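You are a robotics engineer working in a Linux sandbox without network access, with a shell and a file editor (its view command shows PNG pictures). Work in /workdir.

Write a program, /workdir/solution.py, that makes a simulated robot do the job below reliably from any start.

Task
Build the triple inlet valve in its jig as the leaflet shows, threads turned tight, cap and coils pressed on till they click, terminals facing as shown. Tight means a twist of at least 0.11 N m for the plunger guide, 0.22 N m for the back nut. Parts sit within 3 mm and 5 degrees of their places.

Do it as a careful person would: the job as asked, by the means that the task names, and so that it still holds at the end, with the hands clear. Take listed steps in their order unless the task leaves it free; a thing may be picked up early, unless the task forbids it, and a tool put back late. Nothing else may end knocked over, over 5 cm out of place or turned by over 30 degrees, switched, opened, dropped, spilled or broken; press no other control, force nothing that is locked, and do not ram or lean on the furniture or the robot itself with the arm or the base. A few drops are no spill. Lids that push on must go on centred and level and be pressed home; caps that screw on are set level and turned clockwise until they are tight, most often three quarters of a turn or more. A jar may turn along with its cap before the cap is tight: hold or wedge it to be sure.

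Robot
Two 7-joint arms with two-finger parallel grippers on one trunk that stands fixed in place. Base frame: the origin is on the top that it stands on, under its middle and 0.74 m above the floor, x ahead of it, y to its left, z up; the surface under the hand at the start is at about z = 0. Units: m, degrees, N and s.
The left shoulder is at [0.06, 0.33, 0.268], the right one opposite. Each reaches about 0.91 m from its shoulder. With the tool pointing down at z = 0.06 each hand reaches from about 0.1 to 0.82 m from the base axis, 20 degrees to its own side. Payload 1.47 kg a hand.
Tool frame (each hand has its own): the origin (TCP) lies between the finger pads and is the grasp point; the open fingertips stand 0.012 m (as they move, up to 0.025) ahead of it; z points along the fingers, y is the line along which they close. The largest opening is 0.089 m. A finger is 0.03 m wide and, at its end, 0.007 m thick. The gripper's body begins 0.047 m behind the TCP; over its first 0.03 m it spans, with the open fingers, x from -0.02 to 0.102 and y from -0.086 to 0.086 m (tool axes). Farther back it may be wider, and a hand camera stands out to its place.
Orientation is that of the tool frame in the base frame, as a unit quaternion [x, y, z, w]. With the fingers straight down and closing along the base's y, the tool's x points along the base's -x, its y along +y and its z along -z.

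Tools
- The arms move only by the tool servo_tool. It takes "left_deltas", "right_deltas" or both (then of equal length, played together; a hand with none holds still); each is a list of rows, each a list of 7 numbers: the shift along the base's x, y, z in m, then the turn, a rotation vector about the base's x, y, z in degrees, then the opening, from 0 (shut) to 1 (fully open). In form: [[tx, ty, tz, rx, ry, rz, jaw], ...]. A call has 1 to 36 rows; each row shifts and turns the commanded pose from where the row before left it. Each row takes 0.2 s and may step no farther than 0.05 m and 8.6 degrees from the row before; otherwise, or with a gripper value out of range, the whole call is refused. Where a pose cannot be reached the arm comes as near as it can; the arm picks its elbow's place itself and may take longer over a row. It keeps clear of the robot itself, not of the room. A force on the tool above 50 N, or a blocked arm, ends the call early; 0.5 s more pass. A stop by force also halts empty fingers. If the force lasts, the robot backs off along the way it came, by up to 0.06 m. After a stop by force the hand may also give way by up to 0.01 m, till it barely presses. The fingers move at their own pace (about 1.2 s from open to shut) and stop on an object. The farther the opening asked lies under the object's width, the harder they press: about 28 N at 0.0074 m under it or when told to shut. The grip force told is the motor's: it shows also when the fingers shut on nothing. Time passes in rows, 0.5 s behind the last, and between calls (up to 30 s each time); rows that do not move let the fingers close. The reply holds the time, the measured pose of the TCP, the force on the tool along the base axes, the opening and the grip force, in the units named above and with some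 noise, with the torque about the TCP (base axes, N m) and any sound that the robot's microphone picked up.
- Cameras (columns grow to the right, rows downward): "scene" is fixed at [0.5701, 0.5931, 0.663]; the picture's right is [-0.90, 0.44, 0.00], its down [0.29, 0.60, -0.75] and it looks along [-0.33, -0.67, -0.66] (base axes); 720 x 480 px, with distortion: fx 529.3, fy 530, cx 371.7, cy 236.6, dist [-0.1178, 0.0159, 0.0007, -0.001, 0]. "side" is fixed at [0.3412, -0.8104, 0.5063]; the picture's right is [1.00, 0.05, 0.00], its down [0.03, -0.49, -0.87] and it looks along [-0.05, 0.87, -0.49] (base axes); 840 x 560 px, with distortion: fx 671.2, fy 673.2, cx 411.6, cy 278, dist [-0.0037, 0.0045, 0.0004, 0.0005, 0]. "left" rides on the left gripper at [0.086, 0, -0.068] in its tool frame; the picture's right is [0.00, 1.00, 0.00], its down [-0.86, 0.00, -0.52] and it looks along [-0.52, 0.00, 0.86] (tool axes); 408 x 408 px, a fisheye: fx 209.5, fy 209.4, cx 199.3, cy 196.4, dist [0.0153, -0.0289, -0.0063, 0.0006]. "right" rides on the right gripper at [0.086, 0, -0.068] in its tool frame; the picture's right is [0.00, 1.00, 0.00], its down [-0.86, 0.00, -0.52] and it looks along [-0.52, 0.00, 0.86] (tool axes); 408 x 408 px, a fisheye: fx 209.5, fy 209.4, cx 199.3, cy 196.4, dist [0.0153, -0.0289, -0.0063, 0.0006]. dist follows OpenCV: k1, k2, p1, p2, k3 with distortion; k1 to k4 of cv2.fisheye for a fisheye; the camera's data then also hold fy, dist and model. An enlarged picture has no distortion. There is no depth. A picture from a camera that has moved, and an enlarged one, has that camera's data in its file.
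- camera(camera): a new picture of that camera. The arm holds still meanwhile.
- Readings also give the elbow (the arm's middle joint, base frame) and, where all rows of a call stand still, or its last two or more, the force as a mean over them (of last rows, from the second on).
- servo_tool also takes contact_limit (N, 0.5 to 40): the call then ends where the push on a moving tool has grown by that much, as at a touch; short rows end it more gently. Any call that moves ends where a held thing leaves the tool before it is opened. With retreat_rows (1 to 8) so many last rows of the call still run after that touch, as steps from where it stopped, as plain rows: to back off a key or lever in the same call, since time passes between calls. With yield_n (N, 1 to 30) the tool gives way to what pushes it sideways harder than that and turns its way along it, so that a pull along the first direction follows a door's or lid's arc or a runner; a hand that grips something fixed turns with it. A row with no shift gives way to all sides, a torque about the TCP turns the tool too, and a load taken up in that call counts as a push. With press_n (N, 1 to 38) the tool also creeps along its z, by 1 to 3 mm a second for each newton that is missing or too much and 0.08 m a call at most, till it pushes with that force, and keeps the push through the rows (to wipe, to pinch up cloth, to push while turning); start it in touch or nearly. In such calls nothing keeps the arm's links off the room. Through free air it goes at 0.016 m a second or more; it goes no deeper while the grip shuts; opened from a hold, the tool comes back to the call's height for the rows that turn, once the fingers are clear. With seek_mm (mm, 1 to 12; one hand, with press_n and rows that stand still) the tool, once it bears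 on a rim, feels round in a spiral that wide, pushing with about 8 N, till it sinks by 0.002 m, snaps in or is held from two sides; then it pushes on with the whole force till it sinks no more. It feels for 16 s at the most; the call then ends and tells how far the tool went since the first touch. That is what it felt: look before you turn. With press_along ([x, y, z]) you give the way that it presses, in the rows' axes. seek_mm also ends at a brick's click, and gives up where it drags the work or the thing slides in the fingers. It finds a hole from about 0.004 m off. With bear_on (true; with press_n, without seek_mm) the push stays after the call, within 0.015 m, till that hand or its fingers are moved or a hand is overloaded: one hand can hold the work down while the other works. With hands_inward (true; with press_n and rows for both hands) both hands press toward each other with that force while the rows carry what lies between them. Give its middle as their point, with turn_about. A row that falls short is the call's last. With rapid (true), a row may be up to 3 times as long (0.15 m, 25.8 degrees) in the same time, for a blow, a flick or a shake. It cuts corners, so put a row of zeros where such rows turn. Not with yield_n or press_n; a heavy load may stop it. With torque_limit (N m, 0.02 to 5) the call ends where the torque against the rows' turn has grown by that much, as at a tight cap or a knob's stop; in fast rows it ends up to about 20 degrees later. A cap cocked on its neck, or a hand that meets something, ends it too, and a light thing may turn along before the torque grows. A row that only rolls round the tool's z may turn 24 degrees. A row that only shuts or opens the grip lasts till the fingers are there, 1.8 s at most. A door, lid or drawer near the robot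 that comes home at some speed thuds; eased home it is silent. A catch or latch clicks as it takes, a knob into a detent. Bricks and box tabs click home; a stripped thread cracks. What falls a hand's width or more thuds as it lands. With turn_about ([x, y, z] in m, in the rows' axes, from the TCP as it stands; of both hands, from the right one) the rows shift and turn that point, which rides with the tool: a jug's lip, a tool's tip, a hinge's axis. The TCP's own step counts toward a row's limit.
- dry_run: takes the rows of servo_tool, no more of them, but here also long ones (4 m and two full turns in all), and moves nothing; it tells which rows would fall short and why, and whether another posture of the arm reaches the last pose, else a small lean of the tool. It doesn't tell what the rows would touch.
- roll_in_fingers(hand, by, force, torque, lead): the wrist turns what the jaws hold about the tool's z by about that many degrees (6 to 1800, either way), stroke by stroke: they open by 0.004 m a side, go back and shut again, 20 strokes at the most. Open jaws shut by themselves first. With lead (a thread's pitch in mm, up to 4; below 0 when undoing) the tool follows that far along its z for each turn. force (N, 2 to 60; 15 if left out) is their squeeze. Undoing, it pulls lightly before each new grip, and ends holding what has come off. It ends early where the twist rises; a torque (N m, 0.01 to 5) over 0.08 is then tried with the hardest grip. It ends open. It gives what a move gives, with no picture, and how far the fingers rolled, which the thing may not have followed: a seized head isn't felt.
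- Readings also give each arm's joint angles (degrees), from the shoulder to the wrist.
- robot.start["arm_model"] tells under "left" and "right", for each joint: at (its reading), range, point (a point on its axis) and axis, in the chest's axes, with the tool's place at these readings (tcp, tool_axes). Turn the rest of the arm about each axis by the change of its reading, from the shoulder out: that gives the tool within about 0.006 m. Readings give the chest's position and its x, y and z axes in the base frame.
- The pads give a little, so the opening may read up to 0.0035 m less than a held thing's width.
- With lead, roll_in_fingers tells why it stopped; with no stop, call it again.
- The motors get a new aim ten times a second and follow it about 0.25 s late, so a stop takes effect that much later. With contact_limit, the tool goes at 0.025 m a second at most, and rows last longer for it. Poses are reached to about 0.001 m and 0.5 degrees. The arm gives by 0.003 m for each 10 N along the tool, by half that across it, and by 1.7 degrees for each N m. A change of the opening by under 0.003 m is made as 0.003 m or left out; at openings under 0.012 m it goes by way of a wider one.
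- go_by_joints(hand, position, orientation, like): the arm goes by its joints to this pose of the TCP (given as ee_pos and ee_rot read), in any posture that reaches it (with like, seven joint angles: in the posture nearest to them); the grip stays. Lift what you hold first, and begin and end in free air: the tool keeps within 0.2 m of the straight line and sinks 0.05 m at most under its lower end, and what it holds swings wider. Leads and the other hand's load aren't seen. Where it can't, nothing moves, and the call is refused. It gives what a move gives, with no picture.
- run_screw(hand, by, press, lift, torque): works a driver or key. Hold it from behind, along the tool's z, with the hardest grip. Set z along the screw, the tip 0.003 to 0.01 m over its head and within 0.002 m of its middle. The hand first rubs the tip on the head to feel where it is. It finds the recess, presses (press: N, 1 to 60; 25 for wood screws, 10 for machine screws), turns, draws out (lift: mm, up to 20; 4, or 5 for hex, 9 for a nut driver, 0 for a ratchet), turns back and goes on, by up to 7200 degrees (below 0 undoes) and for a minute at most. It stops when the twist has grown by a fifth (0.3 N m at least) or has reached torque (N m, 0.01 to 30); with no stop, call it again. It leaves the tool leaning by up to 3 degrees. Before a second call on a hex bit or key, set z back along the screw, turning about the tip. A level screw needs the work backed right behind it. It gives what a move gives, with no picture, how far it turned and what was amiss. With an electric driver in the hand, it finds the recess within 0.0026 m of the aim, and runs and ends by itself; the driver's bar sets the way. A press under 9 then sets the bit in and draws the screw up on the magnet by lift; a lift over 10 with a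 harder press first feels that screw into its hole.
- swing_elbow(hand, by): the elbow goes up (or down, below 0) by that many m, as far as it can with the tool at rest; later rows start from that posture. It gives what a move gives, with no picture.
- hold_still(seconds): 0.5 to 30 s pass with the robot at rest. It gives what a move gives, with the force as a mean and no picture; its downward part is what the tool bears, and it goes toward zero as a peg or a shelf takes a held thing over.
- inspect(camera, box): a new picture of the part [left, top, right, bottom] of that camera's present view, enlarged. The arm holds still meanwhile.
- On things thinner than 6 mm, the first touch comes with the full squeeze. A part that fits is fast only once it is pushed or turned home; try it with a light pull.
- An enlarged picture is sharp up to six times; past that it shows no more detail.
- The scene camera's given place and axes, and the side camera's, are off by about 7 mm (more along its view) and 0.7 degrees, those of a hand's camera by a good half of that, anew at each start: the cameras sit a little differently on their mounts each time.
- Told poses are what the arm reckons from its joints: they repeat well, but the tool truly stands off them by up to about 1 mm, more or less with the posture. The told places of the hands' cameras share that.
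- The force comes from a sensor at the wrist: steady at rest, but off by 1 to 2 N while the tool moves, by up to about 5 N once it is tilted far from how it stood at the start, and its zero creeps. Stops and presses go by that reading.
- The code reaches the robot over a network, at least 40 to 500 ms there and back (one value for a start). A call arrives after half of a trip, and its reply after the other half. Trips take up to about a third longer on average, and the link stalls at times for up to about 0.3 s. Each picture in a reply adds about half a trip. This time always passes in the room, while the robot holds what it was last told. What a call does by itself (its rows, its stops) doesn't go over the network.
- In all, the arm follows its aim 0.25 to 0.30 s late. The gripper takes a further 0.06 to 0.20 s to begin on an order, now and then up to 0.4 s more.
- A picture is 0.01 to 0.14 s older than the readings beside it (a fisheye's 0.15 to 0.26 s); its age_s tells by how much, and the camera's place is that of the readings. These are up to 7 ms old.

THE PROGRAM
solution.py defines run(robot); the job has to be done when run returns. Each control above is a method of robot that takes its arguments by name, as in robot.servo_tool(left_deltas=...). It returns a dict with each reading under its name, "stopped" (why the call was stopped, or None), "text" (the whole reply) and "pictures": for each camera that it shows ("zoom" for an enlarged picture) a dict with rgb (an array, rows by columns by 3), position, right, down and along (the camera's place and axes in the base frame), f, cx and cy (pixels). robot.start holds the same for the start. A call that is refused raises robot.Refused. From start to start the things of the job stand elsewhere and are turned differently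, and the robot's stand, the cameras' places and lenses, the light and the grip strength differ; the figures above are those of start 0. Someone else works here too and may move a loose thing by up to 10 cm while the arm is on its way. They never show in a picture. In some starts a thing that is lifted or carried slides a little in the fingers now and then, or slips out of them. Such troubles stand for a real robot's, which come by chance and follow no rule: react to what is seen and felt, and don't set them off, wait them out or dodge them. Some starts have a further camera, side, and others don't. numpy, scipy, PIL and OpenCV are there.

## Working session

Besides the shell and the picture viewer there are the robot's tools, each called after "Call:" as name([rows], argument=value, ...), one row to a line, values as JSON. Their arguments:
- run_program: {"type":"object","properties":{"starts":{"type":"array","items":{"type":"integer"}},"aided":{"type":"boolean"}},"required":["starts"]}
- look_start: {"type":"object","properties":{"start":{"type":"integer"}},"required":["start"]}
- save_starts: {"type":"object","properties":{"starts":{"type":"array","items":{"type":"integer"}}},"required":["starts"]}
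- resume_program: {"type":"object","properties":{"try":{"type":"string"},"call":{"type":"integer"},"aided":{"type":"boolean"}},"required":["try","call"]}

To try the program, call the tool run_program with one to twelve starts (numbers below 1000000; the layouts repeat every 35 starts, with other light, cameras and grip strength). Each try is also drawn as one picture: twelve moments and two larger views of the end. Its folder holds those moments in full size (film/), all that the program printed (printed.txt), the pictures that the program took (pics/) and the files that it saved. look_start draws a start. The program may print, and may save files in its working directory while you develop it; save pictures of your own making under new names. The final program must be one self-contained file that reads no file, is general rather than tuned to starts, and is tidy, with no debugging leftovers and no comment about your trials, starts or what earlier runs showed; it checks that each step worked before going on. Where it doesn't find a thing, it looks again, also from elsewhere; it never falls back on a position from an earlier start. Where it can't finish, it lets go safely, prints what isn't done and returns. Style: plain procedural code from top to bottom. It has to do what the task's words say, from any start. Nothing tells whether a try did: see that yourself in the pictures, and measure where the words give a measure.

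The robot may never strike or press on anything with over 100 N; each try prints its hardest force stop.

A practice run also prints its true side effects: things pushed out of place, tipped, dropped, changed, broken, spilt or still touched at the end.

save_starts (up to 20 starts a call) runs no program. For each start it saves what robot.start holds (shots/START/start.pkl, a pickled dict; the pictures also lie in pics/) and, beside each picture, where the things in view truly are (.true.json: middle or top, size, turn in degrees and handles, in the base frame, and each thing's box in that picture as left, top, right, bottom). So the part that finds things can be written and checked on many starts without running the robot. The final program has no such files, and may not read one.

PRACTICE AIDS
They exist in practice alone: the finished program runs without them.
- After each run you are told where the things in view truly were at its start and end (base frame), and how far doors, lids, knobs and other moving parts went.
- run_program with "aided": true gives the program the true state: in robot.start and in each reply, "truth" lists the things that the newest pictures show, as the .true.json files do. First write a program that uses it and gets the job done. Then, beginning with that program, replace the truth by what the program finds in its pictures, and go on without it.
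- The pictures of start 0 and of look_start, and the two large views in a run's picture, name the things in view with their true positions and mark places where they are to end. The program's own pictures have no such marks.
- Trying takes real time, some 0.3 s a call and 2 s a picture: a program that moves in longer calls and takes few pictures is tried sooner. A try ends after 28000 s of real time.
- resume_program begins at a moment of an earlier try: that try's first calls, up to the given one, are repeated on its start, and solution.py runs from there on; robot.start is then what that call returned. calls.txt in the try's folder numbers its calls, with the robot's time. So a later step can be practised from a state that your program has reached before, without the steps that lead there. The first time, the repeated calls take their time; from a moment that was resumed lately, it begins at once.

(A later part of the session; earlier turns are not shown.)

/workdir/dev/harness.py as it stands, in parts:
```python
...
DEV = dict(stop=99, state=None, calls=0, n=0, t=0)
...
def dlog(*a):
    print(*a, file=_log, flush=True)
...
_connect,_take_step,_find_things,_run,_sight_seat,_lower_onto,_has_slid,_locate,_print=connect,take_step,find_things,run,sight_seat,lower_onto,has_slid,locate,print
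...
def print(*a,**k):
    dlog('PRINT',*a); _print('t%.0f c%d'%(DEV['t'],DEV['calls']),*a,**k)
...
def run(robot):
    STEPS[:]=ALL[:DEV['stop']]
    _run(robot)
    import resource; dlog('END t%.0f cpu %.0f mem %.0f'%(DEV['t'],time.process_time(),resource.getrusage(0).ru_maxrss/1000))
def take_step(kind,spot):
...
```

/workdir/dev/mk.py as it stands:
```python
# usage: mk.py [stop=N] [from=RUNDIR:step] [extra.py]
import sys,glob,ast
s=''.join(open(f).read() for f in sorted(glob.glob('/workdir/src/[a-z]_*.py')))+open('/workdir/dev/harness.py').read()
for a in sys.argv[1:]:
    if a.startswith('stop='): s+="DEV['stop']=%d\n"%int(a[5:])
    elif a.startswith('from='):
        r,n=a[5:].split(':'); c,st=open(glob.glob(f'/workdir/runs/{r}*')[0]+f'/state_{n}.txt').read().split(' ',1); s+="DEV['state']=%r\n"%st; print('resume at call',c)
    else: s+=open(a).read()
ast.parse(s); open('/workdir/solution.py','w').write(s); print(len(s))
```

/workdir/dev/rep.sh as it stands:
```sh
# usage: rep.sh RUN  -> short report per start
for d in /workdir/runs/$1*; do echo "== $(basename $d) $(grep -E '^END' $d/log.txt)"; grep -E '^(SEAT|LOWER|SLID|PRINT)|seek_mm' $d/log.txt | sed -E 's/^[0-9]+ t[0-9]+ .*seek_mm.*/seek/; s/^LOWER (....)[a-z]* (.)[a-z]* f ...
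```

Call:
run_program(starts=[0,9,12,17], aided=true)

```text
start 0: the program crashed; ended at 1 s after 1 calls; force stops 0; side effects: none; picture: runs/020_start0/film.png
truly, at the start (base frame, m): triple valve body middle [0.227, 0.007, 0.031], turned 85.0 degrees; valve diaphragm middle [0.184, 0.13, 0.007], turned 35.0 degrees; valve plunger middle [0.166, 0.18, 0.015], turned 13.0 degrees; valve diaphragm middle [0.337, 0.123, 0.007], turned 153.0 degrees; valve plunger middle [0.395, 0.151, 0.015], turned 31.0 degrees; valve diaphragm middle [0.437, 0.106, 0.007], turned 100.0 degrees; valve plunger middle [0.33, -0.216, 0.015], turned -111.0 degrees; valve bracket middle [0.329, -0.311, 0.005], turned 62.0 degrees; flow limiter middle [0.436, -0.276, 0.006], turned -42.0 degrees; basket filter middle [0.297, -0.185, 0.012], turned -65.0 degrees; plunger guide middle [0.273, 0.284, 0.015], turned -157.0 degrees; valve coil middle [0.424, -0.207, 0.013], turned 31.0 degrees; plunger guide middle [0.107, 0.234, 0.015], turned -2.0 degrees; valve coil middle [0.117, 0.053, 0.013], turned -148.0 degrees; plunger guide middle [0.397, 0.26, 0.015], turned 114.0 degrees; valve coil middle [0.092, -0.048, 0.013], turned 93.0 degrees
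truly, at the end (base frame, m): triple valve body middle [0.227, 0.007, 0.031], turned 85.0 degrees; valve diaphragm middle [0.184, 0.13, 0.007], turned 35.0 degrees; valve plunger middle [0.166, 0.18, 0.015], turned 13.0 degrees; valve diaphragm middle [0.337, 0.123, 0.007], turned 153.0 degrees; valve plunger middle [0.395, 0.151, 0.015], turned 31.0 degrees; valve diaphragm middle [0.437, 0.106, 0.007], turned 100.0 degrees; valve plunger middle [0.33, -0.216, 0.015], turned -111.0 degrees; valve bracket middle [0.329, -0.311, 0.005], turned 62.0 degrees; flow limiter middle [0.436, -0.276, 0.006], turned -42.0 degrees; basket filter middle [0.297, -0.185, 0.012], turned -65.0 degrees; plunger guide middle [0.273, 0.284, 0.015], turned -157.0 degrees; valve coil middle [0.424, -0.207, 0.013], turned 31.0 degrees; plunger guide middle [0.107, 0.234, 0.015], turned -2.0 degrees; valve coil middle [0.117, 0.053, 0.013], turned -148.0 degrees; plunger guide middle [0.397, 0.26, 0.015], turned 114.0 degrees; valve coil middle [0.092, -0.048, 0.013], turned 93.0 degrees
*a); _print('t%.0f c%d'%(DEV['t'],DEV['calls']),*a,**k)
    ~~~~^^^^^^^^^^^^
  File "solution.py", line 1511, in dlog
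    print(*a, file=_log, flush=True)
    ~~~~~^^^^^^^^^^^^^^^^^^^^^^^^^^^
  File "solution.py", line 1535, in print
    dlog('PRINT',*a); _print('t%.0f c%d'%(DEV['t'],DEV['calls']),*a,**k)
    ~~~~^^^^^^^^^^^^
  File "solution.py", line 1511, in dlog
    print(*a, file=_log, flush=True)
    ~~~~~^^^^^^^^^^^^^^^^^^^^^^^^^^^
  File "solution.py", line 1535, in print
    dlog('PRINT',*a); _print('t%.0f c%d'%(DEV['t'],DEV['calls']),*a,**k)
    ~~~~^^^^^^^^^^^^
  File "solution.py", line 1511, in dlog
    print(*a, file=_log, flush=True)
    ~~~~~^^^^^^^^^^^^^^^^^^^^^^^^^^^
  File "solution.py", line 1535, in print
    dlog('PRINT',*a); _print('t%.0f c%d'%(DEV['t'],DEV['calls']),*a,**k)
    ~~~~^^^^^^^^^^^^
  File "solution.py", line 1511, in dlog
    print(*a, file=_log, flush=True)
    ~~~~~^^^^^^^^^^^^^^^^^^^^^^^^^^^
  File "solution.py", line 1535, in print
    dlog('PRINT',*a); _print('t%.0f c%d'%(DEV['t'],DEV['calls']),*a,**k)
    ~~~~^^^^^^^^^^^^
  File "solution.py", line 1511, in dlog
    print(*a, file=_log, flush=True)
    ~~~~~^^^^^^^^^^^^^^^^^^^^^^^^^^^
  File "solution.py", line 1535, in print
    dlog('PRINT',*a); _print('t%.0f c%d'%(DEV['t'],DEV['calls']),*a,**k)
    ~~~~^^^^^^^^^^^^
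  File "solution.py", line 1511, in dlog
    print(*a, file=_log, flush=True)
    ~~~~~^^^^^^^^^^^^^^^^^^^^^^^^^^^
  File "solution.py", line 1535, in print
    dlog('PRINT',*a); _print('t%.0f c%d'%(DEV['t'],DEV['calls']),*a,**k)
    ~~~~^^^^^^^^^^^^
  File "solution.py", line 1511, in dlog
    print(*a, file=_log, flush=True)
    ~~~~~^^^^^^^^^^^^^^^^^^^^^^^^^^^
  File "solution.py", line 1535, in print
    dlog('PRINT',*a); _print('t%.0f c%d'%(DEV['t'],DEV['calls']),*a,**k)
    ~~~~^^^^^^^^^^^^
  File "solution.py", line 1511, in dlog
    print(*a, file=_log, flush=True)
    ~~~~~^^^^^^^^^^^^^^^^^^^^^^^^^^^
  File "solution.py", line 1535, in print
    dlog('PRINT',*a); _print('t%.0f c%d'%(DEV['t'],DEV['calls']),*a,**k)
    ~~~~^^^^^^^^^^^^
  File "solution.py", line 1511, in dlog
    print(*a, file=_log, flush=True)
    ~~~~~^^^^^^^^^^^^^^^^^^^^^^^^^^^
  File "solution.py", line 1535, in print
    dlog('PRINT',*a); _print('t%.0f c%d'%(DEV['t'],DEV['calls']),*a,**k)
    ~~~~^^^^^^^^^^^^
  File "solution.py", line 1511, in dlog
    print(*a, file=_log, flush=True)
    ~~~~~^^^^^^^^^^^^^^^^^^^^^^^^^^^
RecursionError: maximum recursion depth exceeded

start 9: the program crashed; ended at 1 s after 1 calls; force stops 0; side effects: none; picture: runs/020_start9/film.png
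truly, at the start (base frame, m): triple valve body middle [0.14, -0.02, 0.031], turned 76.0 degrees; valve diaphragm middle [0.336, 0.255, 0.007], turned -109.0 degrees; valve plunger middle [0.206, 0.448, 0.015], turned -173.0 degrees; valve diaphragm middle [0.18, 0.164, 0.007], turned 27.0 degrees; valve plunger middle [0.419, 0.046, 0.021], turned 113.0 degrees; valve diaphragm middle [0.45, 0.328, 0.007], turned -120.0 degrees; valve plunger middle [0.066, 0.244, 0.015], turned 29.0 degrees; valve bracket middle [0.243, -0.236, 0.005], turned 99.0 degrees; flow limiter middle [0.351, -0.12, 0.006], turned 137.0 degrees; basket filter middle [0.265, 0.198, 0.012], turned 178.0 degrees; plunger guide middle [0.428, 0.457, 0.015], turned -54.0 degrees; valve coil middle [0.527, -0.161, 0.013], turned 141.0 degrees; plunger guide middle [0.129, 0.104, 0.015], turned -45.0 degrees; valve coil middle [0.211, -0.134, 0.013], turned -82.0 degrees; plunger guide middle [0.186, 0.236, 0.015], turned -62.0 degrees; valve coil middle [0.256, 0.097, 0.013], turned -11.0 degrees
truly, at the end (base frame, m): triple valve body middle [0.14, -0.02, 0.031], turned 76.0 degrees; valve diaphragm middle [0.336, 0.255, 0.007], turned -109.0 degrees; valve plunger middle [0.206, 0.448, 0.015], turned -173.0 degrees; valve diaphragm middle [0.18, 0.164, 0.007], turned 27.0 degrees; valve plunger middle [0.419, 0.046, 0.021], turned 113.0 degrees; valve diaphragm middle [0.45, 0.328, 0.007], turned -120.0 degrees; valve plunger middle [0.066, 0.244, 0.015], turned 29.0 degrees; valve bracket middle [0.243, -0.236, 0.005], turned 99.0 degrees; flow limiter middle [0.351, -0.12, 0.006], turned 137.0 degrees; basket filter middle [0.265, 0.198, 0.012], turned 178.0 degrees; plunger guide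 middle [0.428, 0.457, 0.015], turned -54.0 degrees; valve coil middle [0.527, -0.161, 0.013], turned 141.0 degrees; plunger guide middle [0.129, 0.104, 0.015], turned -45.0 degrees; valve coil middle [0.211, -0.134, 0.013], turned -82.0 degrees; plunger guide middle [0.186, 0.236, 0.015], turned -62.0 degrees; valve coil middle [0.256, 0.097, 0.013], turned -11.0 degrees
*a); _print('t%.0f c%d'%(DEV['t'],DEV['calls']),*a,**k)
    ~~~~^^^^^^^^^^^^
  File "solution.py", line 1511, in dlog
    print(*a, file=_log, flush=True)
    ~~~~~^^^^^^^^^^^^^^^^^^^^^^^^^^^
  File "solution.py", line 1535, in print
    dlog('PRINT',*a); _print('t%.0f c%d'%(DEV['t'],DEV['calls']),*a,**k)
    ~~~~^^^^^^^^^^^^
  File "solution.py", line 1511, in dlog
    print(*a, file=_log, flush=True)
    ~~~~~^^^^^^^^^^^^^^^^^^^^^^^^^^^
  File "solution.py", line 1535, in print
    dlog('PRINT',*a); _print('t%.0f c%d'%(DEV['t'],DEV['calls']),*a,**k)
    ~~~~^^^^^^^^^^^^
  File "solution.py", line 1511, in dlog
    print(*a, file=_log, flush=True)
    ~~~~~^^^^^^^^^^^^^^^^^^^^^^^^^^^
  File "solution.py", line 1535, in print
    dlog('PRINT',*a); _print('t%.0f c%d'%(DEV['t'],DEV['calls']),*a,**k)
    ~~~~^^^^^^^^^^^^
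  File "solution.py", line 1511, in dlog
    print(*a, file=_log, flush=True)
    ~~~~~^^^^^^^^^^^^^^^^^^^^^^^^^^^
  File "solution.py", line 1535, in print
    dlog('PRINT',*a); _print('t%.0f c%d'%(DEV['t'],DEV['calls']),*a,**k)
    ~~~~^^^^^^^^^^^^
  File "solution.py", line 1511, in dlog
    print(*a, file=_log, flush=True)
    ~~~~~^^^^^^^^^^^^^^^^^^^^^^^^^^^
  File "solution.py", line 1535, in print
    dlog('PRINT',*a); _print('t%.0f c%d'%(DEV['t'],DEV['calls']),*a,**k)
    ~~~~^^^^^^^^^^^^
  File "solution.py", line 1511, in dlog
    print(*a, file=_log, flush=True)
    ~~~~~^^^^^^^^^^^^^^^^^^^^^^^^^^^
  File "solution.py", line 1535, in print
    dlog('PRINT',*a); _print('t%.0f c%d'%(DEV['t'],DEV['calls']),*a,**k)
    ~~~~^^^^^^^^^^^^
  File "solution.py", line 1511, in dlog
    print(*a, file=_log, flush=True)
    ~~~~~^^^^^^^^^^^^^^^^^^^^^^^^^^^
  File "solution.py", line 1535, in print
    dlog('PRINT',*a); _print('t%.0f c%d'%(DEV['t'],DEV['calls']),*a,**k)
    ~~~~^^^^^^^^^^^^
  File "solution.py", line 1511, in dlog
    print(*a, file=_log, flush=True)
    ~~~~~^^^^^^^^^^^^^^^^^^^^^^^^^^^
  File "solution.py", line 1535, in print
    dlog('PRINT',*a); _print('t%.0f c%d'%(DEV['t'],DEV['calls']),*a,**k)
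    ~~~~^^^^^^^^^^^^
  File "solution.py", line 1511, in dlog
    print(*a, file=_log, flush=True)
    ~~~~~^^^^^^^^^^^^^^^^^^^^^^^^^^^
  File "solution.py", line 1535, in print
    dlog('PRINT',*a); _print('t%.0f c%d'%(DEV['t'],DEV['calls']),*a,**k)
    ~~~~^^^^^^^^^^^^
  File "solution.py", line 1511, in dlog
    print(*a, file=_log, flush=True)
    ~~~~~^^^^^^^^^^^^^^^^^^^^^^^^^^^
RecursionError: maximum recursion depth exceeded

start 12: the program crashed; ended at 2 s after 1 calls; force stops 0; side effects: none; picture: runs/020_start12/film.png
truly, at the start (base frame, m): triple valve body middle [0.222, -0.247, 0.031], turned 59.0 degrees; valve diaphragm middle [0.372, 0.026, 0.007], turned -35.0 degrees; valve plunger middle [0.187, -0.105, 0.015], turned -135.0 degrees; valve diaphragm middle [0.366, 0.109, 0.007], turned -95.0 degrees; valve diaphragm middle [0.073, -0.21, 0.007], turned -161.0 degrees; valve plunger middle [0.299, -0.106, 0.004], turned 92.0 degrees; valve bracket middle [0.446, -0.344, 0.005], turned -137.0 degrees; flow limiter middle [0.201, -0.534, 0.006], turned 111.0 degrees; basket filter middle [0.258, -0.359, 0.012], turned 117.0 degrees; plunger guide middle [0.224, 0.218, 0.015], turned -78.0 degrees; valve coil middle [0.153, -0.546, 0.013], turned 8.0 degrees; plunger guide middle [0.131, -0.031, 0.015], turned -6.0 degrees; valve coil middle [0.356, -0.46, 0.013], turned -151.0 degrees; plunger guide middle [0.266, -0.039, 0.015], turned 9.0 degrees; valve coil middle [0.206, -0.38, 0.013], turned -79.0 degrees; back nut middle [0.478, -0.251, 0.005], turned 92.0 degrees
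truly, at the end (base frame, m): triple valve body middle [0.222, -0.247, 0.031], turned 59.0 degrees; valve diaphragm middle [0.372, 0.026, 0.007], turned -35.0 degrees; valve plunger middle [0.187, -0.105, 0.015], turned -135.0 degrees; valve diaphragm middle [0.366, 0.109, 0.007], turned -95.0 degrees; valve diaphragm middle [0.073, -0.21, 0.007], turned -161.0 degrees; valve plunger middle [0.299, -0.106, 0.004], turned 92.0 degrees; valve bracket middle [0.446, -0.344, 0.005], turned -137.0 degrees; flow limiter middle [0.201, -0.534, 0.006], turned 111.0 degrees; basket filter middle [0.258, -0.359, 0.012], turned 117.0 degrees; plunger guide middle [0.224, 0.218, 0.015], turned -78.0 degrees; valve coil middle [0.153, -0.546, 0.013], turned 8.0 degrees; plunger guide middle [0.131, -0.031, 0.015], turned -6.0 degrees; valve coil middle [0.356, -0.46, 0.013], turned -151.0 degrees; plunger guide middle [0.266, -0.039, 0.015], turned 9.0 degrees; valve coil middle [0.206, -0.38, 0.013], turned -79.0 degrees; back nut middle [0.478, -0.251, 0.005], turned 92.0 degrees
*a); _print('t%.0f c%d'%(DEV['t'],DEV['calls']),*a,**k)
    ~~~~^^^^^^^^^^^^
  File "solution.py", line 1511, in dlog
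    print(*a, file=_log, flush=True)
    ~~~~~^^^^^^^^^^^^^^^^^^^^^^^^^^^
  File "solution.py", line 1535, in print
    dlog('PRINT',*a); _print('t%.0f c%d'%(DEV['t'],DEV['calls']),*a,**k)
    ~~~~^^^^^^^^^^^^
  File "solution.py", line 1511, in dlog
    print(*a, file=_log, flush=True)
    ~~~~~^^^^^^^^^^^^^^^^^^^^^^^^^^^
  File "solution.py", line 1535, in print
    dlog('PRINT',*a); _print('t%.0f c%d'%(DEV['t'],DEV['calls']),*a,**k)
    ~~~~^^^^^^^^^^^^
  File "solution.py", line 1511, in dlog
    print(*a, file=_log, flush=True)
    ~~~~~^^^^^^^^^^^^^^^^^^^^^^^^^^^
  File "solution.py", line 1535, in print
    dlog('PRINT',*a); _print('t%.0f c%d'%(DEV['t'],DEV['calls']),*a,**k)
    ~~~~^^^^^^^^^^^^
  File "solution.py", line 1511, in dlog
    print(*a, file=_log, flush=True)
    ~~~~~^^^^^^^^^^^^^^^^^^^^^^^^^^^
  File "solution.py", line 1535, in print
    dlog('PRINT',*a); _print('t%.0f c%d'%(DEV['t'],DEV['calls']),*a,**k)
    ~~~~^^^^^^^^^^^^
  File "solution.py", line 1511, in dlog
    print(*a, file=_log, flush=True)
    ~~~~~^^^^^^^^^^^^^^^^^^^^^^^^^^^
  File "solution.py", line 1535, in print
    dlog('PRINT',*a); _print('t%.0f c%d'%(DEV['t'],DEV['calls']),*a,**k)
    ~~~~^^^^^^^^^^^^
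  File "solution.py", line 1511, in dlog
    print(*a, file=_log, flush=True)
    ~~~~~^^^^^^^^^^^^^^^^^^^^^^^^^^^
  File "solution.py", line 1535, in print
    dlog('PRINT',*a); _print('t%.0f c%d'%(DEV['t'],DEV['calls']),*a,**k)
    ~~~~^^^^^^^^^^^^
  File "solution.py", line 1511, in dlog
    print(*a, file=_log, flush=True)
    ~~~~~^^^^^^^^^^^^^^^^^^^^^^^^^^^
  File "solution.py", line 1535, in print
    dlog('PRINT',*a); _print('t%.0f c%d'%(DEV['t'],DEV['calls']),*a,**k)
    ~~~~^^^^^^^^^^^^
  File "solution.py", line 1511, in dlog
    print(*a, file=_log, flush=True)
    ~~~~~^^^^^^^^^^^^^^^^^^^^^^^^^^^
  File "solution.py", line 1535, in print
    dlog('PRINT',*a); _print('t%.0f c%d'%(DEV['t'],DEV['calls']),*a,**k)
    ~~~~^^^^^^^^^^^^
  File "solution.py", line 1511, in dlog
    print(*a, file=_log, flush=True)
    ~~~~~^^^^^^^^^^^^^^^^^^^^^^^^^^^
  File "solution.py", line 1535, in print
    dlog('PRINT',*a); _print('t%.0f c%d'%(DEV['t'],DEV['calls']),*a,**k)
    ~~~~^^^^^^^^^^^^
  File "solution.py", line 1511, in dlog
    print(*a, file=_log, flush=True)
    ~~~~~^^^^^^^^^^^^^^^^^^^^^^^^^^^
RecursionError: maximum recursion depth exceeded

start 17: the program crashed; ended at 2 s after 1 calls; force stops 0; side effects: none; picture: runs/020_start17/film.png
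truly, at the start (base frame, m): triple valve body middle [0.46, 0.068, 0.031], turned -116.0 degrees; valve diaphragm middle [0.266, 0.124, 0.007], turned 5.0 degrees; valve plunger middle [0.395, 0.285, 0.015], turned 105.0 degrees; valve diaphragm middle [0.35, 0.338, 0.007], turned 81.0 degrees; valve plunger middle [0.493, 0.183, 0.015], turned -52.0 degrees; valve diaphragm middle [0.545, 0.134, 0.007], turned 70.0 degrees; valve plunger middle [0.328, -0.142, 0.015], turned 168.0 degrees; valve bracket middle [-0.016, 0.117, 0.005], turned -5.0 degrees; flow limiter middle [0.225, -0.205, 0.006], turned -154.0 degrees; basket filter middle [0.285, -0.271, 0.012], turned -141.0 degrees; plunger guide middle [0.609, 0.21, 0.015], turned 31.0 degrees; valve coil middle [0.157, -0.349, 0.013], turned 135.0 degrees; plunger guide middle [0.103, 0.179, 0.015], turned 141.0 degrees; valve coil middle [0.023, -0.101, 0.013], turned -144.0 degrees; plunger guide middle [0.436, 0.351, 0.015], turned 59.0 degrees; valve coil middle [-0.087, -0.14, 0.013], turned -10.0 degrees
truly, at the end (base frame, m): triple valve body middle [0.46, 0.068, 0.031], turned -116.0 degrees; valve diaphragm middle [0.266, 0.124, 0.007], turned 5.0 degrees; valve plunger middle [0.395, 0.285, 0.015], turned 105.0 degrees; valve diaphragm middle [0.35, 0.338, 0.007], turned 81.0 degrees; valve plunger middle [0.493, 0.183, 0.015], turned -52.0 degrees; valve diaphragm middle [0.545, 0.134, 0.007], turned 70.0 degrees; valve plunger middle [0.328, -0.142, 0.015], turned 168.0 degrees; valve bracket middle [-0.016, 0.117, 0.005], turned -5.0 degrees; flow limiter middle [0.225, -0.205, 0.006], turned -154.0 degrees; basket filter middle [0.285, -0.271, 0.012], turned -141.0 degrees; plunger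 guide middle [0.609, 0.21, 0.015], turned 31.0 degrees; valve coil middle [0.157, -0.349, 0.013], turned 135.0 degrees; plunger guide middle [0.103, 0.179, 0.015], turned 141.0 degrees; valve coil middle [0.023, -0.101, 0.013], turned -144.0 degrees; plunger guide middle [0.436, 0.351, 0.015], turned 59.0 degrees; valve coil middle [-0.087, -0.14, 0.013], turned -10.0 degrees
*a); _print('t%.0f c%d'%(DEV['t'],DEV['calls']),*a,**k)
    ~~~~^^^^^^^^^^^^
  File "solution.py", line 1511, in dlog
    print(*a, file=_log, flush=True)
    ~~~~~^^^^^^^^^^^^^^^^^^^^^^^^^^^
  File "solution.py", line 1535, in print
    dlog('PRINT',*a); _print('t%.0f c%d'%(DEV['t'],DEV['calls']),*a,**k)
    ~~~~^^^^^^^^^^^^
  File "solution.py", line 1511, in dlog
    print(*a, file=_log, flush=True)
    ~~~~~^^^^^^^^^^^^^^^^^^^^^^^^^^^
  File "solution.py", line 1535, in print
    dlog('PRINT',*a); _print('t%.0f c%d'%(DEV['t'],DEV['calls']),*a,**k)
    ~~~~^^^^^^^^^^^^
  File "solution.py", line 1511, in dlog
    print(*a, file=_log, flush=True)
    ~~~~~^^^^^^^^^^^^^^^^^^^^^^^^^^^
  File "solution.py", line 1535, in print
    dlog('PRINT',*a); _print('t%.0f c%d'%(DEV['t'],DEV['calls']),*a,**k)
    ~~~~^^^^^^^^^^^^
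  File "solution.py", line 1511, in dlog
    print(*a, file=_log, flush=True)
    ~~~~~^^^^^^^^^^^^^^^^^^^^^^^^^^^
  File "solution.py", line 1535, in print
    dlog('PRINT',*a); _print('t%.0f c%d'%(DEV['t'],DEV['calls']),*a,**k)
    ~~~~^^^^^^^^^^^^
  File "solution.py", line 1511, in dlog
    print(*a, file=_log, flush=True)
    ~~~~~^^^^^^^^^^^^^^^^^^^^^^^^^^^
  File "solution.py", line 1535, in print
    dlog('PRINT',*a); _print('t%.0f c%d'%(DEV['t'],DEV['calls']),*a,**k)
    ~~~~^^^^^^^^^^^^
  File "solution.py", line 1511, in dlog
    print(*a, file=_log, flush=True)
    ~~~~~^^^^^^^^^^^^^^^^^^^^^^^^^^^
  File "solution.py", line 1535, in print
    dlog('PRINT',*a); _print('t%.0f c%d'%(DEV['t'],DEV['calls']),*a,**k)
    ~~~~^^^^^^^^^^^^
  File "solution.py", line 1511, in dlog
    print(*a, file=_log, flush=True)
    ~~~~~^^^^^^^^^^^^^^^^^^^^^^^^^^^
  File "solution.py", line 1535, in print
    dlog('PRINT',*a); _print('t%.0f c%d'%(DEV['t'],DEV['calls']),*a,**k)
    ~~~~^^^^^^^^^^^^
  File "solution.py", line 1511, in dlog
    print(*a, file=_log, flush=True)
    ~~~~~^^^^^^^^^^^^^^^^^^^^^^^^^^^
  File "solution.py", line 1535, in print
    dlog('PRINT',*a); _print('t%.0f c%d'%(DEV['t'],DEV['calls']),*a,**k)
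    ~~~~^^^^^^^^^^^^
  File "solution.py", line 1511, in dlog
    print(*a, file=_log, flush=True)
    ~~~~~^^^^^^^^^^^^^^^^^^^^^^^^^^^
  File "solution.py", line 1535, in print
    dlog('PRINT',*a); _print('t%.0f c%d'%(DEV['t'],DEV['calls']),*a,**k)
    ~~~~^^^^^^^^^^^^
  File "solution.py", line 1511, in dlog
    print(*a, file=_log, flush=True)
    ~~~~~^^^^^^^^^^^^^^^^^^^^^^^^^^^
RecursionError: maximum recursion depth exceeded
```

```bash
cd /workdir; python3 - <<'E'
s=open('dev/harness.py').read()
s=s.replace("    print(*a, file=_log, flush=True)","    _print(*a, file=_log, flush=True)")
s=s.replace("    dlog('PRINT',*a); _print('t%.0f c%d'%(DEV['t'],DEV['calls']),*a,**k)","    dlog('PRINT','c%d'%DEV['calls'],*a); DEV['last']=a")
s=s.replace("    _run(robot)\n","""    try: _run(robot)
    except Exception:
        import traceback; tb=traceback.format_exc(); dlog(tb); print('CRASH',' '.join(tb.split('\\n')[-5:])[-330:])
    _print(*DEV['last'])
""")
open('dev/harness.py','w').write(s)
E
python3 dev/mk.py
```

```text
80328
```

Call:
run_program(starts=[0], aided=true)

```text
start 0: the program ran to its end; ended at 862 s after 495 calls; force stops 0; side effects: wv diaphragm0 is still touched; picture: runs/021_start0/film.png
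truly, at the start (base frame, m): triple valve body middle [0.227, 0.007, 0.031], turned 85.0 degrees; valve diaphragm middle [0.184, 0.13, 0.007], turned 35.0 degrees; valve plunger middle [0.166, 0.18, 0.015], turned 13.0 degrees; valve diaphragm middle [0.337, 0.123, 0.007], turned 153.0 degrees; valve plunger middle [0.395, 0.151, 0.015], turned 31.0 degrees; valve diaphragm middle [0.437, 0.106, 0.007], turned 100.0 degrees; valve plunger middle [0.33, -0.216, 0.015], turned -111.0 degrees; valve bracket middle [0.329, -0.311, 0.005], turned 62.0 degrees; flow limiter middle [0.436, -0.276, 0.006], turned -42.0 degrees; basket filter middle [0.297, -0.185, 0.012], turned -65.0 degrees; plunger guide middle [0.273, 0.284, 0.015], turned -157.0 degrees; valve coil middle [0.424, -0.207, 0.013], turned 31.0 degrees; plunger guide middle [0.107, 0.234, 0.015], turned -2.0 degrees; valve coil middle [0.117, 0.053, 0.013], turned -148.0 degrees; plunger guide middle [0.397, 0.26, 0.015], turned 114.0 degrees; valve coil middle [0.092, -0.048, 0.013], turned 93.0 degrees
truly, at the end (base frame, m): triple valve body middle [0.383, -0.05, 0.039], turned -90.0 degrees; valve diaphragm middle [0.224, 0.012, 0.036], turned 43.0 degrees; valve plunger middle [0.166, 0.18, 0.015], turned 13.0 degrees; valve diaphragm middle [0.355, -0.1, 0.051], turned 124.0 degrees; valve plunger middle [0.395, 0.151, 0.015], turned 31.0 degrees; valve diaphragm middle [0.355, -0.05, 0.051], turned 99.0 degrees; valve plunger middle [0.33, -0.216, 0.015], turned -111.0 degrees; valve bracket middle [0.41, -0.05, 0.05], turned 90.0 degrees; flow limiter middle [0.41, -0.05, 0.05], turned -25.0 degrees; basket filter middle [0.41, -0.05, 0.067], turned -76.0 degrees; plunger guide middle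 [0.273, 0.284, 0.015], turned -157.0 degrees; valve coil middle [0.424, -0.207, 0.013], turned 31.0 degrees; plunger guide middle [0.107, 0.234, 0.015], turned -2.0 degrees; valve coil middle [0.117, 0.053, 0.013], turned -148.0 degrees; plunger guide middle [0.397, 0.26, 0.015], turned 114.0 degrees; valve coil middle [0.092, -0.048, 0.013], turned 93.0 degrees
CRASH   File "solution.py", line 1159, in has_slid     slid = norm(apply(now, corners) - apply(held['in_hand'], corners), axis=1).mean() > 0.9 or share < 0.7 * held['share']                                                                                                              ~~~~^^^^^^^^^ KeyError: 'share'
```

```bash
cd /workdir; sh dev/rep.sh 021 3000
```

```text
== 021_start0 END t862 cpu 61 mem 1173
PRINT c198 survey 95 pics  missing [] body r 8.2 (1.1 .71) brac r 37.6 (0.8 .75) LOWER nut right foot 51.4 (-0.4 .79) PRINT c305 Setback with the limiter: the fingers did not close on the limiter. PRINT c326 survey 10 pics ['limiter'] missing [] limi r 58.0 (0.5 .70) filt r 54.9 (1.0 .71) seek LOWER cap right foot 56.6 (0.4 .89) diap l 36.6 (-0.4 .76) diap l 36.3 (0.3 .75) PRINT c489 Setback with the diaphragm: the fingers did not close on the diaphragm. PRINT c495 CRASH   File "solution.py", line 1159, in has_slid     slid = norm(apply(now, corners) - apply(held['in_hand'], corners), axis=1).mean() > 0.9 or share < 0.7 * held['share']                                                                                                              ~~~~^^^^^^^^^ KeyError: 'share'  
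```

```bash
cd /workdir; ls; wc -l src/* dev/harness.py; cat src/a_head.py src/b_shapes.py
```

```text
dev
pics
runs
shots
solution.py
src
start0
   52 src/a_head.py
  139 src/b_shapes.py
  194 src/c_vision.py
  192 src/d_search.py
  131 src/e_map.py
  176 src/f_arm.py
   80 src/g_survey.py
  116 src/h_grip.py
  188 src/i_handle.py
  155 src/j_mount.py
   81 src/z_run.py
   91 dev/harness.py
 1595 total
"""Builds the triple inlet valve in its jig, with the two hand cameras as the only eyes.

Lengths are in mm and angles in degrees; a pose is a 4 x 4 matrix in the base frame.
"""
import itertools

import cv2
import numpy as np
from scipy import ndimage
from scipy.optimize import least_squares
from scipy.spatial.transform import Rotation


# ---------------------------------------------------------------- poses

def pose(at=(0, 0, 0), rotation=np.eye(3)):
    T = np.eye(4)
    T[:3, :3], T[:3, 3] = rotation, at
    return T


def turn(x=0.0, y=0.0, z=0.0):
    return Rotation.from_rotvec([x, y, z], degrees=True).as_matrix()


def turn_of(rotation):
    return Rotation.from_matrix(rotation[:3, :3]).as_rotvec(degrees=True)


def apply(T, points):
    return np.asarray(points, float) @ T[:3, :3].T + T[:3, 3]


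def shifted(T, by):
    return pose(T[:3, 3] + by, T[:3, :3])


def yaw_of(T):
    return np.degrees(np.arctan2(T[1, 0], T[0, 0]))


def wrap(angle):
    return (angle + 180) % 360 - 180


def unit(v):
    return v / (np.linalg.norm(v, axis=-1, keepdims=True) + 1e-9)


inverse, norm = np.linalg.inv, np.linalg.norm
UP = np.array([0.0, 0.0, 1.0])


# ---------------------------------------------------------------- shapes of the things

AIR, DARK, GREY, LIGHT, RED, GREEN, BLUE, BRASS, METAL, PAPER = range(10)


def lathe(colour, outline, x=0.0, y=0.0):
    """A turned solid: its closed outline as (height, radius), running up the outside."""
    return dict(colour=colour, outline=np.array(outline, float), axis=np.array([x, y, 0.0]))


def rod(colour, z0, z1, r, x=0.0, y=0.0):
    return lathe(colour, [(z0, 0), (z0, r), (z1, r), (z1, 0)], x, y)


def block(colour, xs, ys, zs):
    return dict(colour=colour, low=np.array([xs[0], ys[0], zs[0]], float),
                high=np.array([xs[1], ys[1], zs[1]], float))


CUPS = (-50.0, 0.0, 50.0)
INLET = 55.0
CUP_OUTLINE = [(0, 0), (0, 5), (1, 6), (22, 6), (22, 14.2), (23, 15.1), (34, 15.1), (34, 11.6), (41.9, 11.5),
               (41.8, 9.5), (36.2, 9.5), (36.2, 0)]
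NECK_OUTLINE = [(44, 9.4), (44, 12.8), (52.9, 12.5), (61.5, 12.6), (61.7, 9.45)]
SHAPES = {
    'jig': [block(GREY, (-39.7, 84.6), (-99.6, 99.6), (0, 5.7)), block(GREY, (-14.1, 14.1), (-68, 68), (6, 30)),
            rod(GREY, 6, 30, 12, INLET), rod(AIR, 6, 29.2, 4.4, INLET), rod(AIR, 29.2, 30, 5.2, INLET)]
           + [rod(AIR, 7, 30, 6.3, 0, y) for y in CUPS],
    'stand': [block(DARK, (-18, 18), (-60, 60), (0, 12))] + [rod(AIR, 2, 12, 4.5, 0, y) for y in (-40, 0, 40)],
    'body': [lathe(LIGHT, CUP_OUTLINE, 0, y) for y in CUPS] + [rod(DARK, 35.7, 36.5, 2.85, 0, y) for y in CUPS]
            + [block(LIGHT, (-6.9, 6.9), (-50, 50), (23.3, 33)), block(LIGHT, (0, INLET), (-7.9, 7.9), (23.3, 33)),
               block(LIGHT, (INLET - 14.9, INLET + 14.9), (-14.9, 14.9), (22.5, 44)), rod(LIGHT, 0, 22.5, 4, INLET),
               lathe(LIGHT, NECK_OUTLINE, INLET)],
    'bracket': [block(BRASS, (-17.95, 17.95), (-39.95, 39.95), (7, 9)), block(BRASS, (-18, -16.1), (-40, 40), (0, 7)),
                block(BRASS, (16.1, 18), (-40, 40), (0, 7)), rod(AIR, 7, 9, 13.6),
                rod(AIR, 7, 9, 2.5, 0, -31), rod(AIR, 7, 9, 2.5, 0, 31)],
    'nut': [lathe(DARK, [(0, 14.7), (0, 18.7), (9.3, 18.7), (9.3, 13.5), (1.2, 13.5)])],
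    'limiter': [lathe(GREEN, [(0, 0), (0, 8), (1.2, 9.1), (10, 9.1), (11, 8), (11, 0)]),
                rod(DARK, 10.5, 11.1, 4.5), rod(DARK, 0, 0.5, 4.5)],
    'filter': [lathe(LIGHT, [(0, 0), (0, 7.4), (2, 9), (14, 9), (14, 0)]),
               block(LIGHT, (-6.4, 6.4), (-1.5, 1.5), (14, 23))],
    'cap': [lathe(RED, [(0, 13), (0, 15.5), (17, 15.5), (18, 14.6), (18, 0), (16, 0), (16, 13)])],
    'diaphragm': [lathe(DARK, [(0, 0), (0, 8.2), (1.2, 9.05), (4.3, 9.05), (5.2, 8), (5.2, 0)]),
                  lathe(LIGHT, [(5.2, 0), (5.2, 6.5), (13, 6.5), (12.8, 4.3), (6.8, 4.3), (6.8, 0)])],
    'plunger': [lathe(METAL, [(0, 0), (0, 3), (1, 4), (21, 4), (22, 2.9), (22, 0)]), rod(DARK, 1, 3.1, 4),
                rod(METAL, 22, 29.6, 2.5)],
    'guide': [lathe(GREY, [(0, 13.1), (0, 15.3), (16.3, 15.4), (18, 14.5), (18, 6.45), (45.8, 6.5), (47, 5.2),
                           (47, 0), (44, 0), (44, 4.5), (16, 4.5), (16, 6.8), (9, 6.8), (9, 12.5), (0.8, 12.4)])],
    'coil': [block(BLUE, (-14.9, 14.8), (-14, 14), (2, 24.8)), block(METAL, (-12, 12), (-15.5, 15.5), (0, 26.5)),
             block(BLUE, (-19.9, -14.9), (-8.8, 8.8), (10.3, 23.4)), rod(AIR, 0, 26.5, 7.1)]
            + [block(BRASS, (-28, -19.9), (y - 0.4, y + 0.4), (13.4, 19.8)) for y in (-4, 4)],
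    'column': [rod(LIGHT, 0, 11, 64), rod(LIGHT, 0, 320, 48), block(LIGHT, (-110, 0), (-16, 16), (0, 70))],
    'mast': [rod(GREY, 0, 48, 51), block(DARK, (-35, 35), (-36, 36), (0, 88)),
             block(DARK, (-130, 73), (-28, 28), (88, 107))]
            + [block(DARK, (-45 - 20 * k, 15 - 20 * k), (-19, 19), (107 + 77 * k, 184 + 77 * k)) for k in range(5)],
    'finger': [block(DARK, (-15.5, 15.5), (0.4, 7), (-41, 0)), block(DARK, (-9, 9), (7, 13.5), (-55, -8)),
               block(DARK, (-15.5, 15.5), (3, 24), (-60, -38)), block(DARK, (-14, 14), (12, 50), (-80, -52))],
}


def edges_of_lathe(solid, step):
    """Rows of (point, normal of one face, normal of the other, is it a crease)."""
    outline, rows = solid['outline'], []
    sides = np.roll(outline, -1, 0) - outline
    faces = unit(np.c_[-sides[:, 1], sides[:, 0] * (-1 if solid['colour'] == AIR else 1)])

    def swept(zr, angles):
        return np.c_[zr[1] * np.cos(angles), zr[1] * np.sin(angles), np.full(len(angles), zr[0])]

    for k, corner in enumerate(outline):
        if corner[1] > 0:
            a = np.linspace(0, 2 * np.pi, max(20, int(6.3 * corner[1] / step)), endpoint=False)
            rows.append(np.c_[swept(corner, a) + solid['axis'], swept(faces[k - 1], a), swept(faces[k], a),
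                              np.ones(len(a))])
        if corner[1] > 0 and faces[k, 1] > 0.9 and sides[k, 0] > 1.5:
            a, count = np.radians(np.arange(0, 360, 6.0)), int(sides[k, 0] / step) + 1
            for t in (np.arange(count) + 0.5) / count:
                rows.append(np.c_[swept(corner + t * sides[k], a) + solid['axis'], swept(faces[k], a - np.pi / 60),
                                  swept(faces[k], a + np.pi / 60), np.zeros(len(a))])
    return np.vstack(rows)


def edges_of_block(solid, step):
    ends, rows = (solid['low'], solid['high']), []
    for along, b, c in ((0, 1, 2), (1, 2, 0), (2, 0, 1)):
        count = int((ends[1][along] - ends[0][along]) / step) + 1
        for i, j in ((0, 0), (0, 1), (1, 0), (1, 1)):
            row = np.zeros((count, 10))
            row[:, along] = np.interp(np.arange(count) + 0.5, [0, count], [ends[0][along], ends[1][along]])
            row[:, b], row[:, c], row[:, 3 + b], row[:, 6 + c], row[:, 9] = ends[i][b], ends[j][c], 2 * i - 1, 2 * j - 1, 1
            rows.append(row)
    return np.vstack(rows)


def make_model(solids):
    """Edge points for fitting, a voxel grid of colours for casting rays, and surface points for clearances."""
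    def edges(step):
        return np.vstack([(edges_of_lathe if 'outline' in s else edges_of_block)(s, step) for s in solids])

    rough = edges(3.0)[:, :3]
    low, high = rough.min(0), rough.max(0)
    cell = max(0.3, norm(high - low) / 250)
    rows = edges(max(0.8, norm(high - low) / 80))
    x, y, z = np.ix_(*[np.arange(a - 1.5 * cell, b + 2 * cell, cell) for a, b in zip(low, high)])
    grid = np.zeros((x.size, y.size, z.size), np.uint8)
    for s in solids:
        if 'outline' in s:
            section, zoom = np.zeros((800, 800), bool), 790 / s['outline'].max()
            cv2.fillPoly(section.view(np.uint8), [np.int32(s['outline'][:, ::-1] * zoom)], 1)
            r = np.hypot(x - s['axis'][0], y - s['axis'][1])
            inside = (z >= 0) & section[np.int32(np.clip(z * zoom, 0, 799)), np.int32(np.minimum(r * zoom, 799))]
        else:
            inside = ((x >= s['low'][0]) & (x <= s['high'][0]) & (y >= s['low'][1]) & (y <= s['high'][1])
                      & (z >= s['low'][2]) & (z <= s['high'][2]))
        grid[inside] = s['colour']
    middle, stride = (low + high) / 2, max(1, int(0.9 / cell))
    filled = grid[::stride, ::stride, ::stride] > 0
    skin = np.argwhere(filled & ~ndimage.binary_erosion(filled)) * stride * cell + low - 1.5 * cell
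    return dict(points=rows[:, :3], n1=rows[:, 3:6], n2=rows[:, 6:9], crease=rows[:, 9] > 0, grid=grid, cell=cell,
                corner=low - 2 * cell, middle=middle, radius=norm(rows[:, :3] - middle, axis=1).max(),
                rough=rough[::max(1, len(rough) // 600)], skin=skin)


MODELS = {kind: make_model(solids) for kind, solids in SHAPES.items()}


def colour_at(model, points):
    index = np.clip((points - model['corner']) / model['cell'], 0, np.array(model['grid'].shape) - 1).astype(int)
    return model['grid'][index[..., 0], index[..., 1], index[..., 2]]


def cast(model, starts, directions):
    """The colour that each ray meets first; all in the model's own frame."""
    middle = ((model['middle'] - starts) * directions).sum(-1)
    t = np.maximum(middle - model['radius'], 0)[:, None] + np.arange(0, 2 * model['radius'], 2.5 * model['cell'])
    met = colour_at(model, starts[..., None, :] + t[..., None] * directions[:, None])
    return met[np.arange(len(met)), (met > 0).argmax(1)]
```

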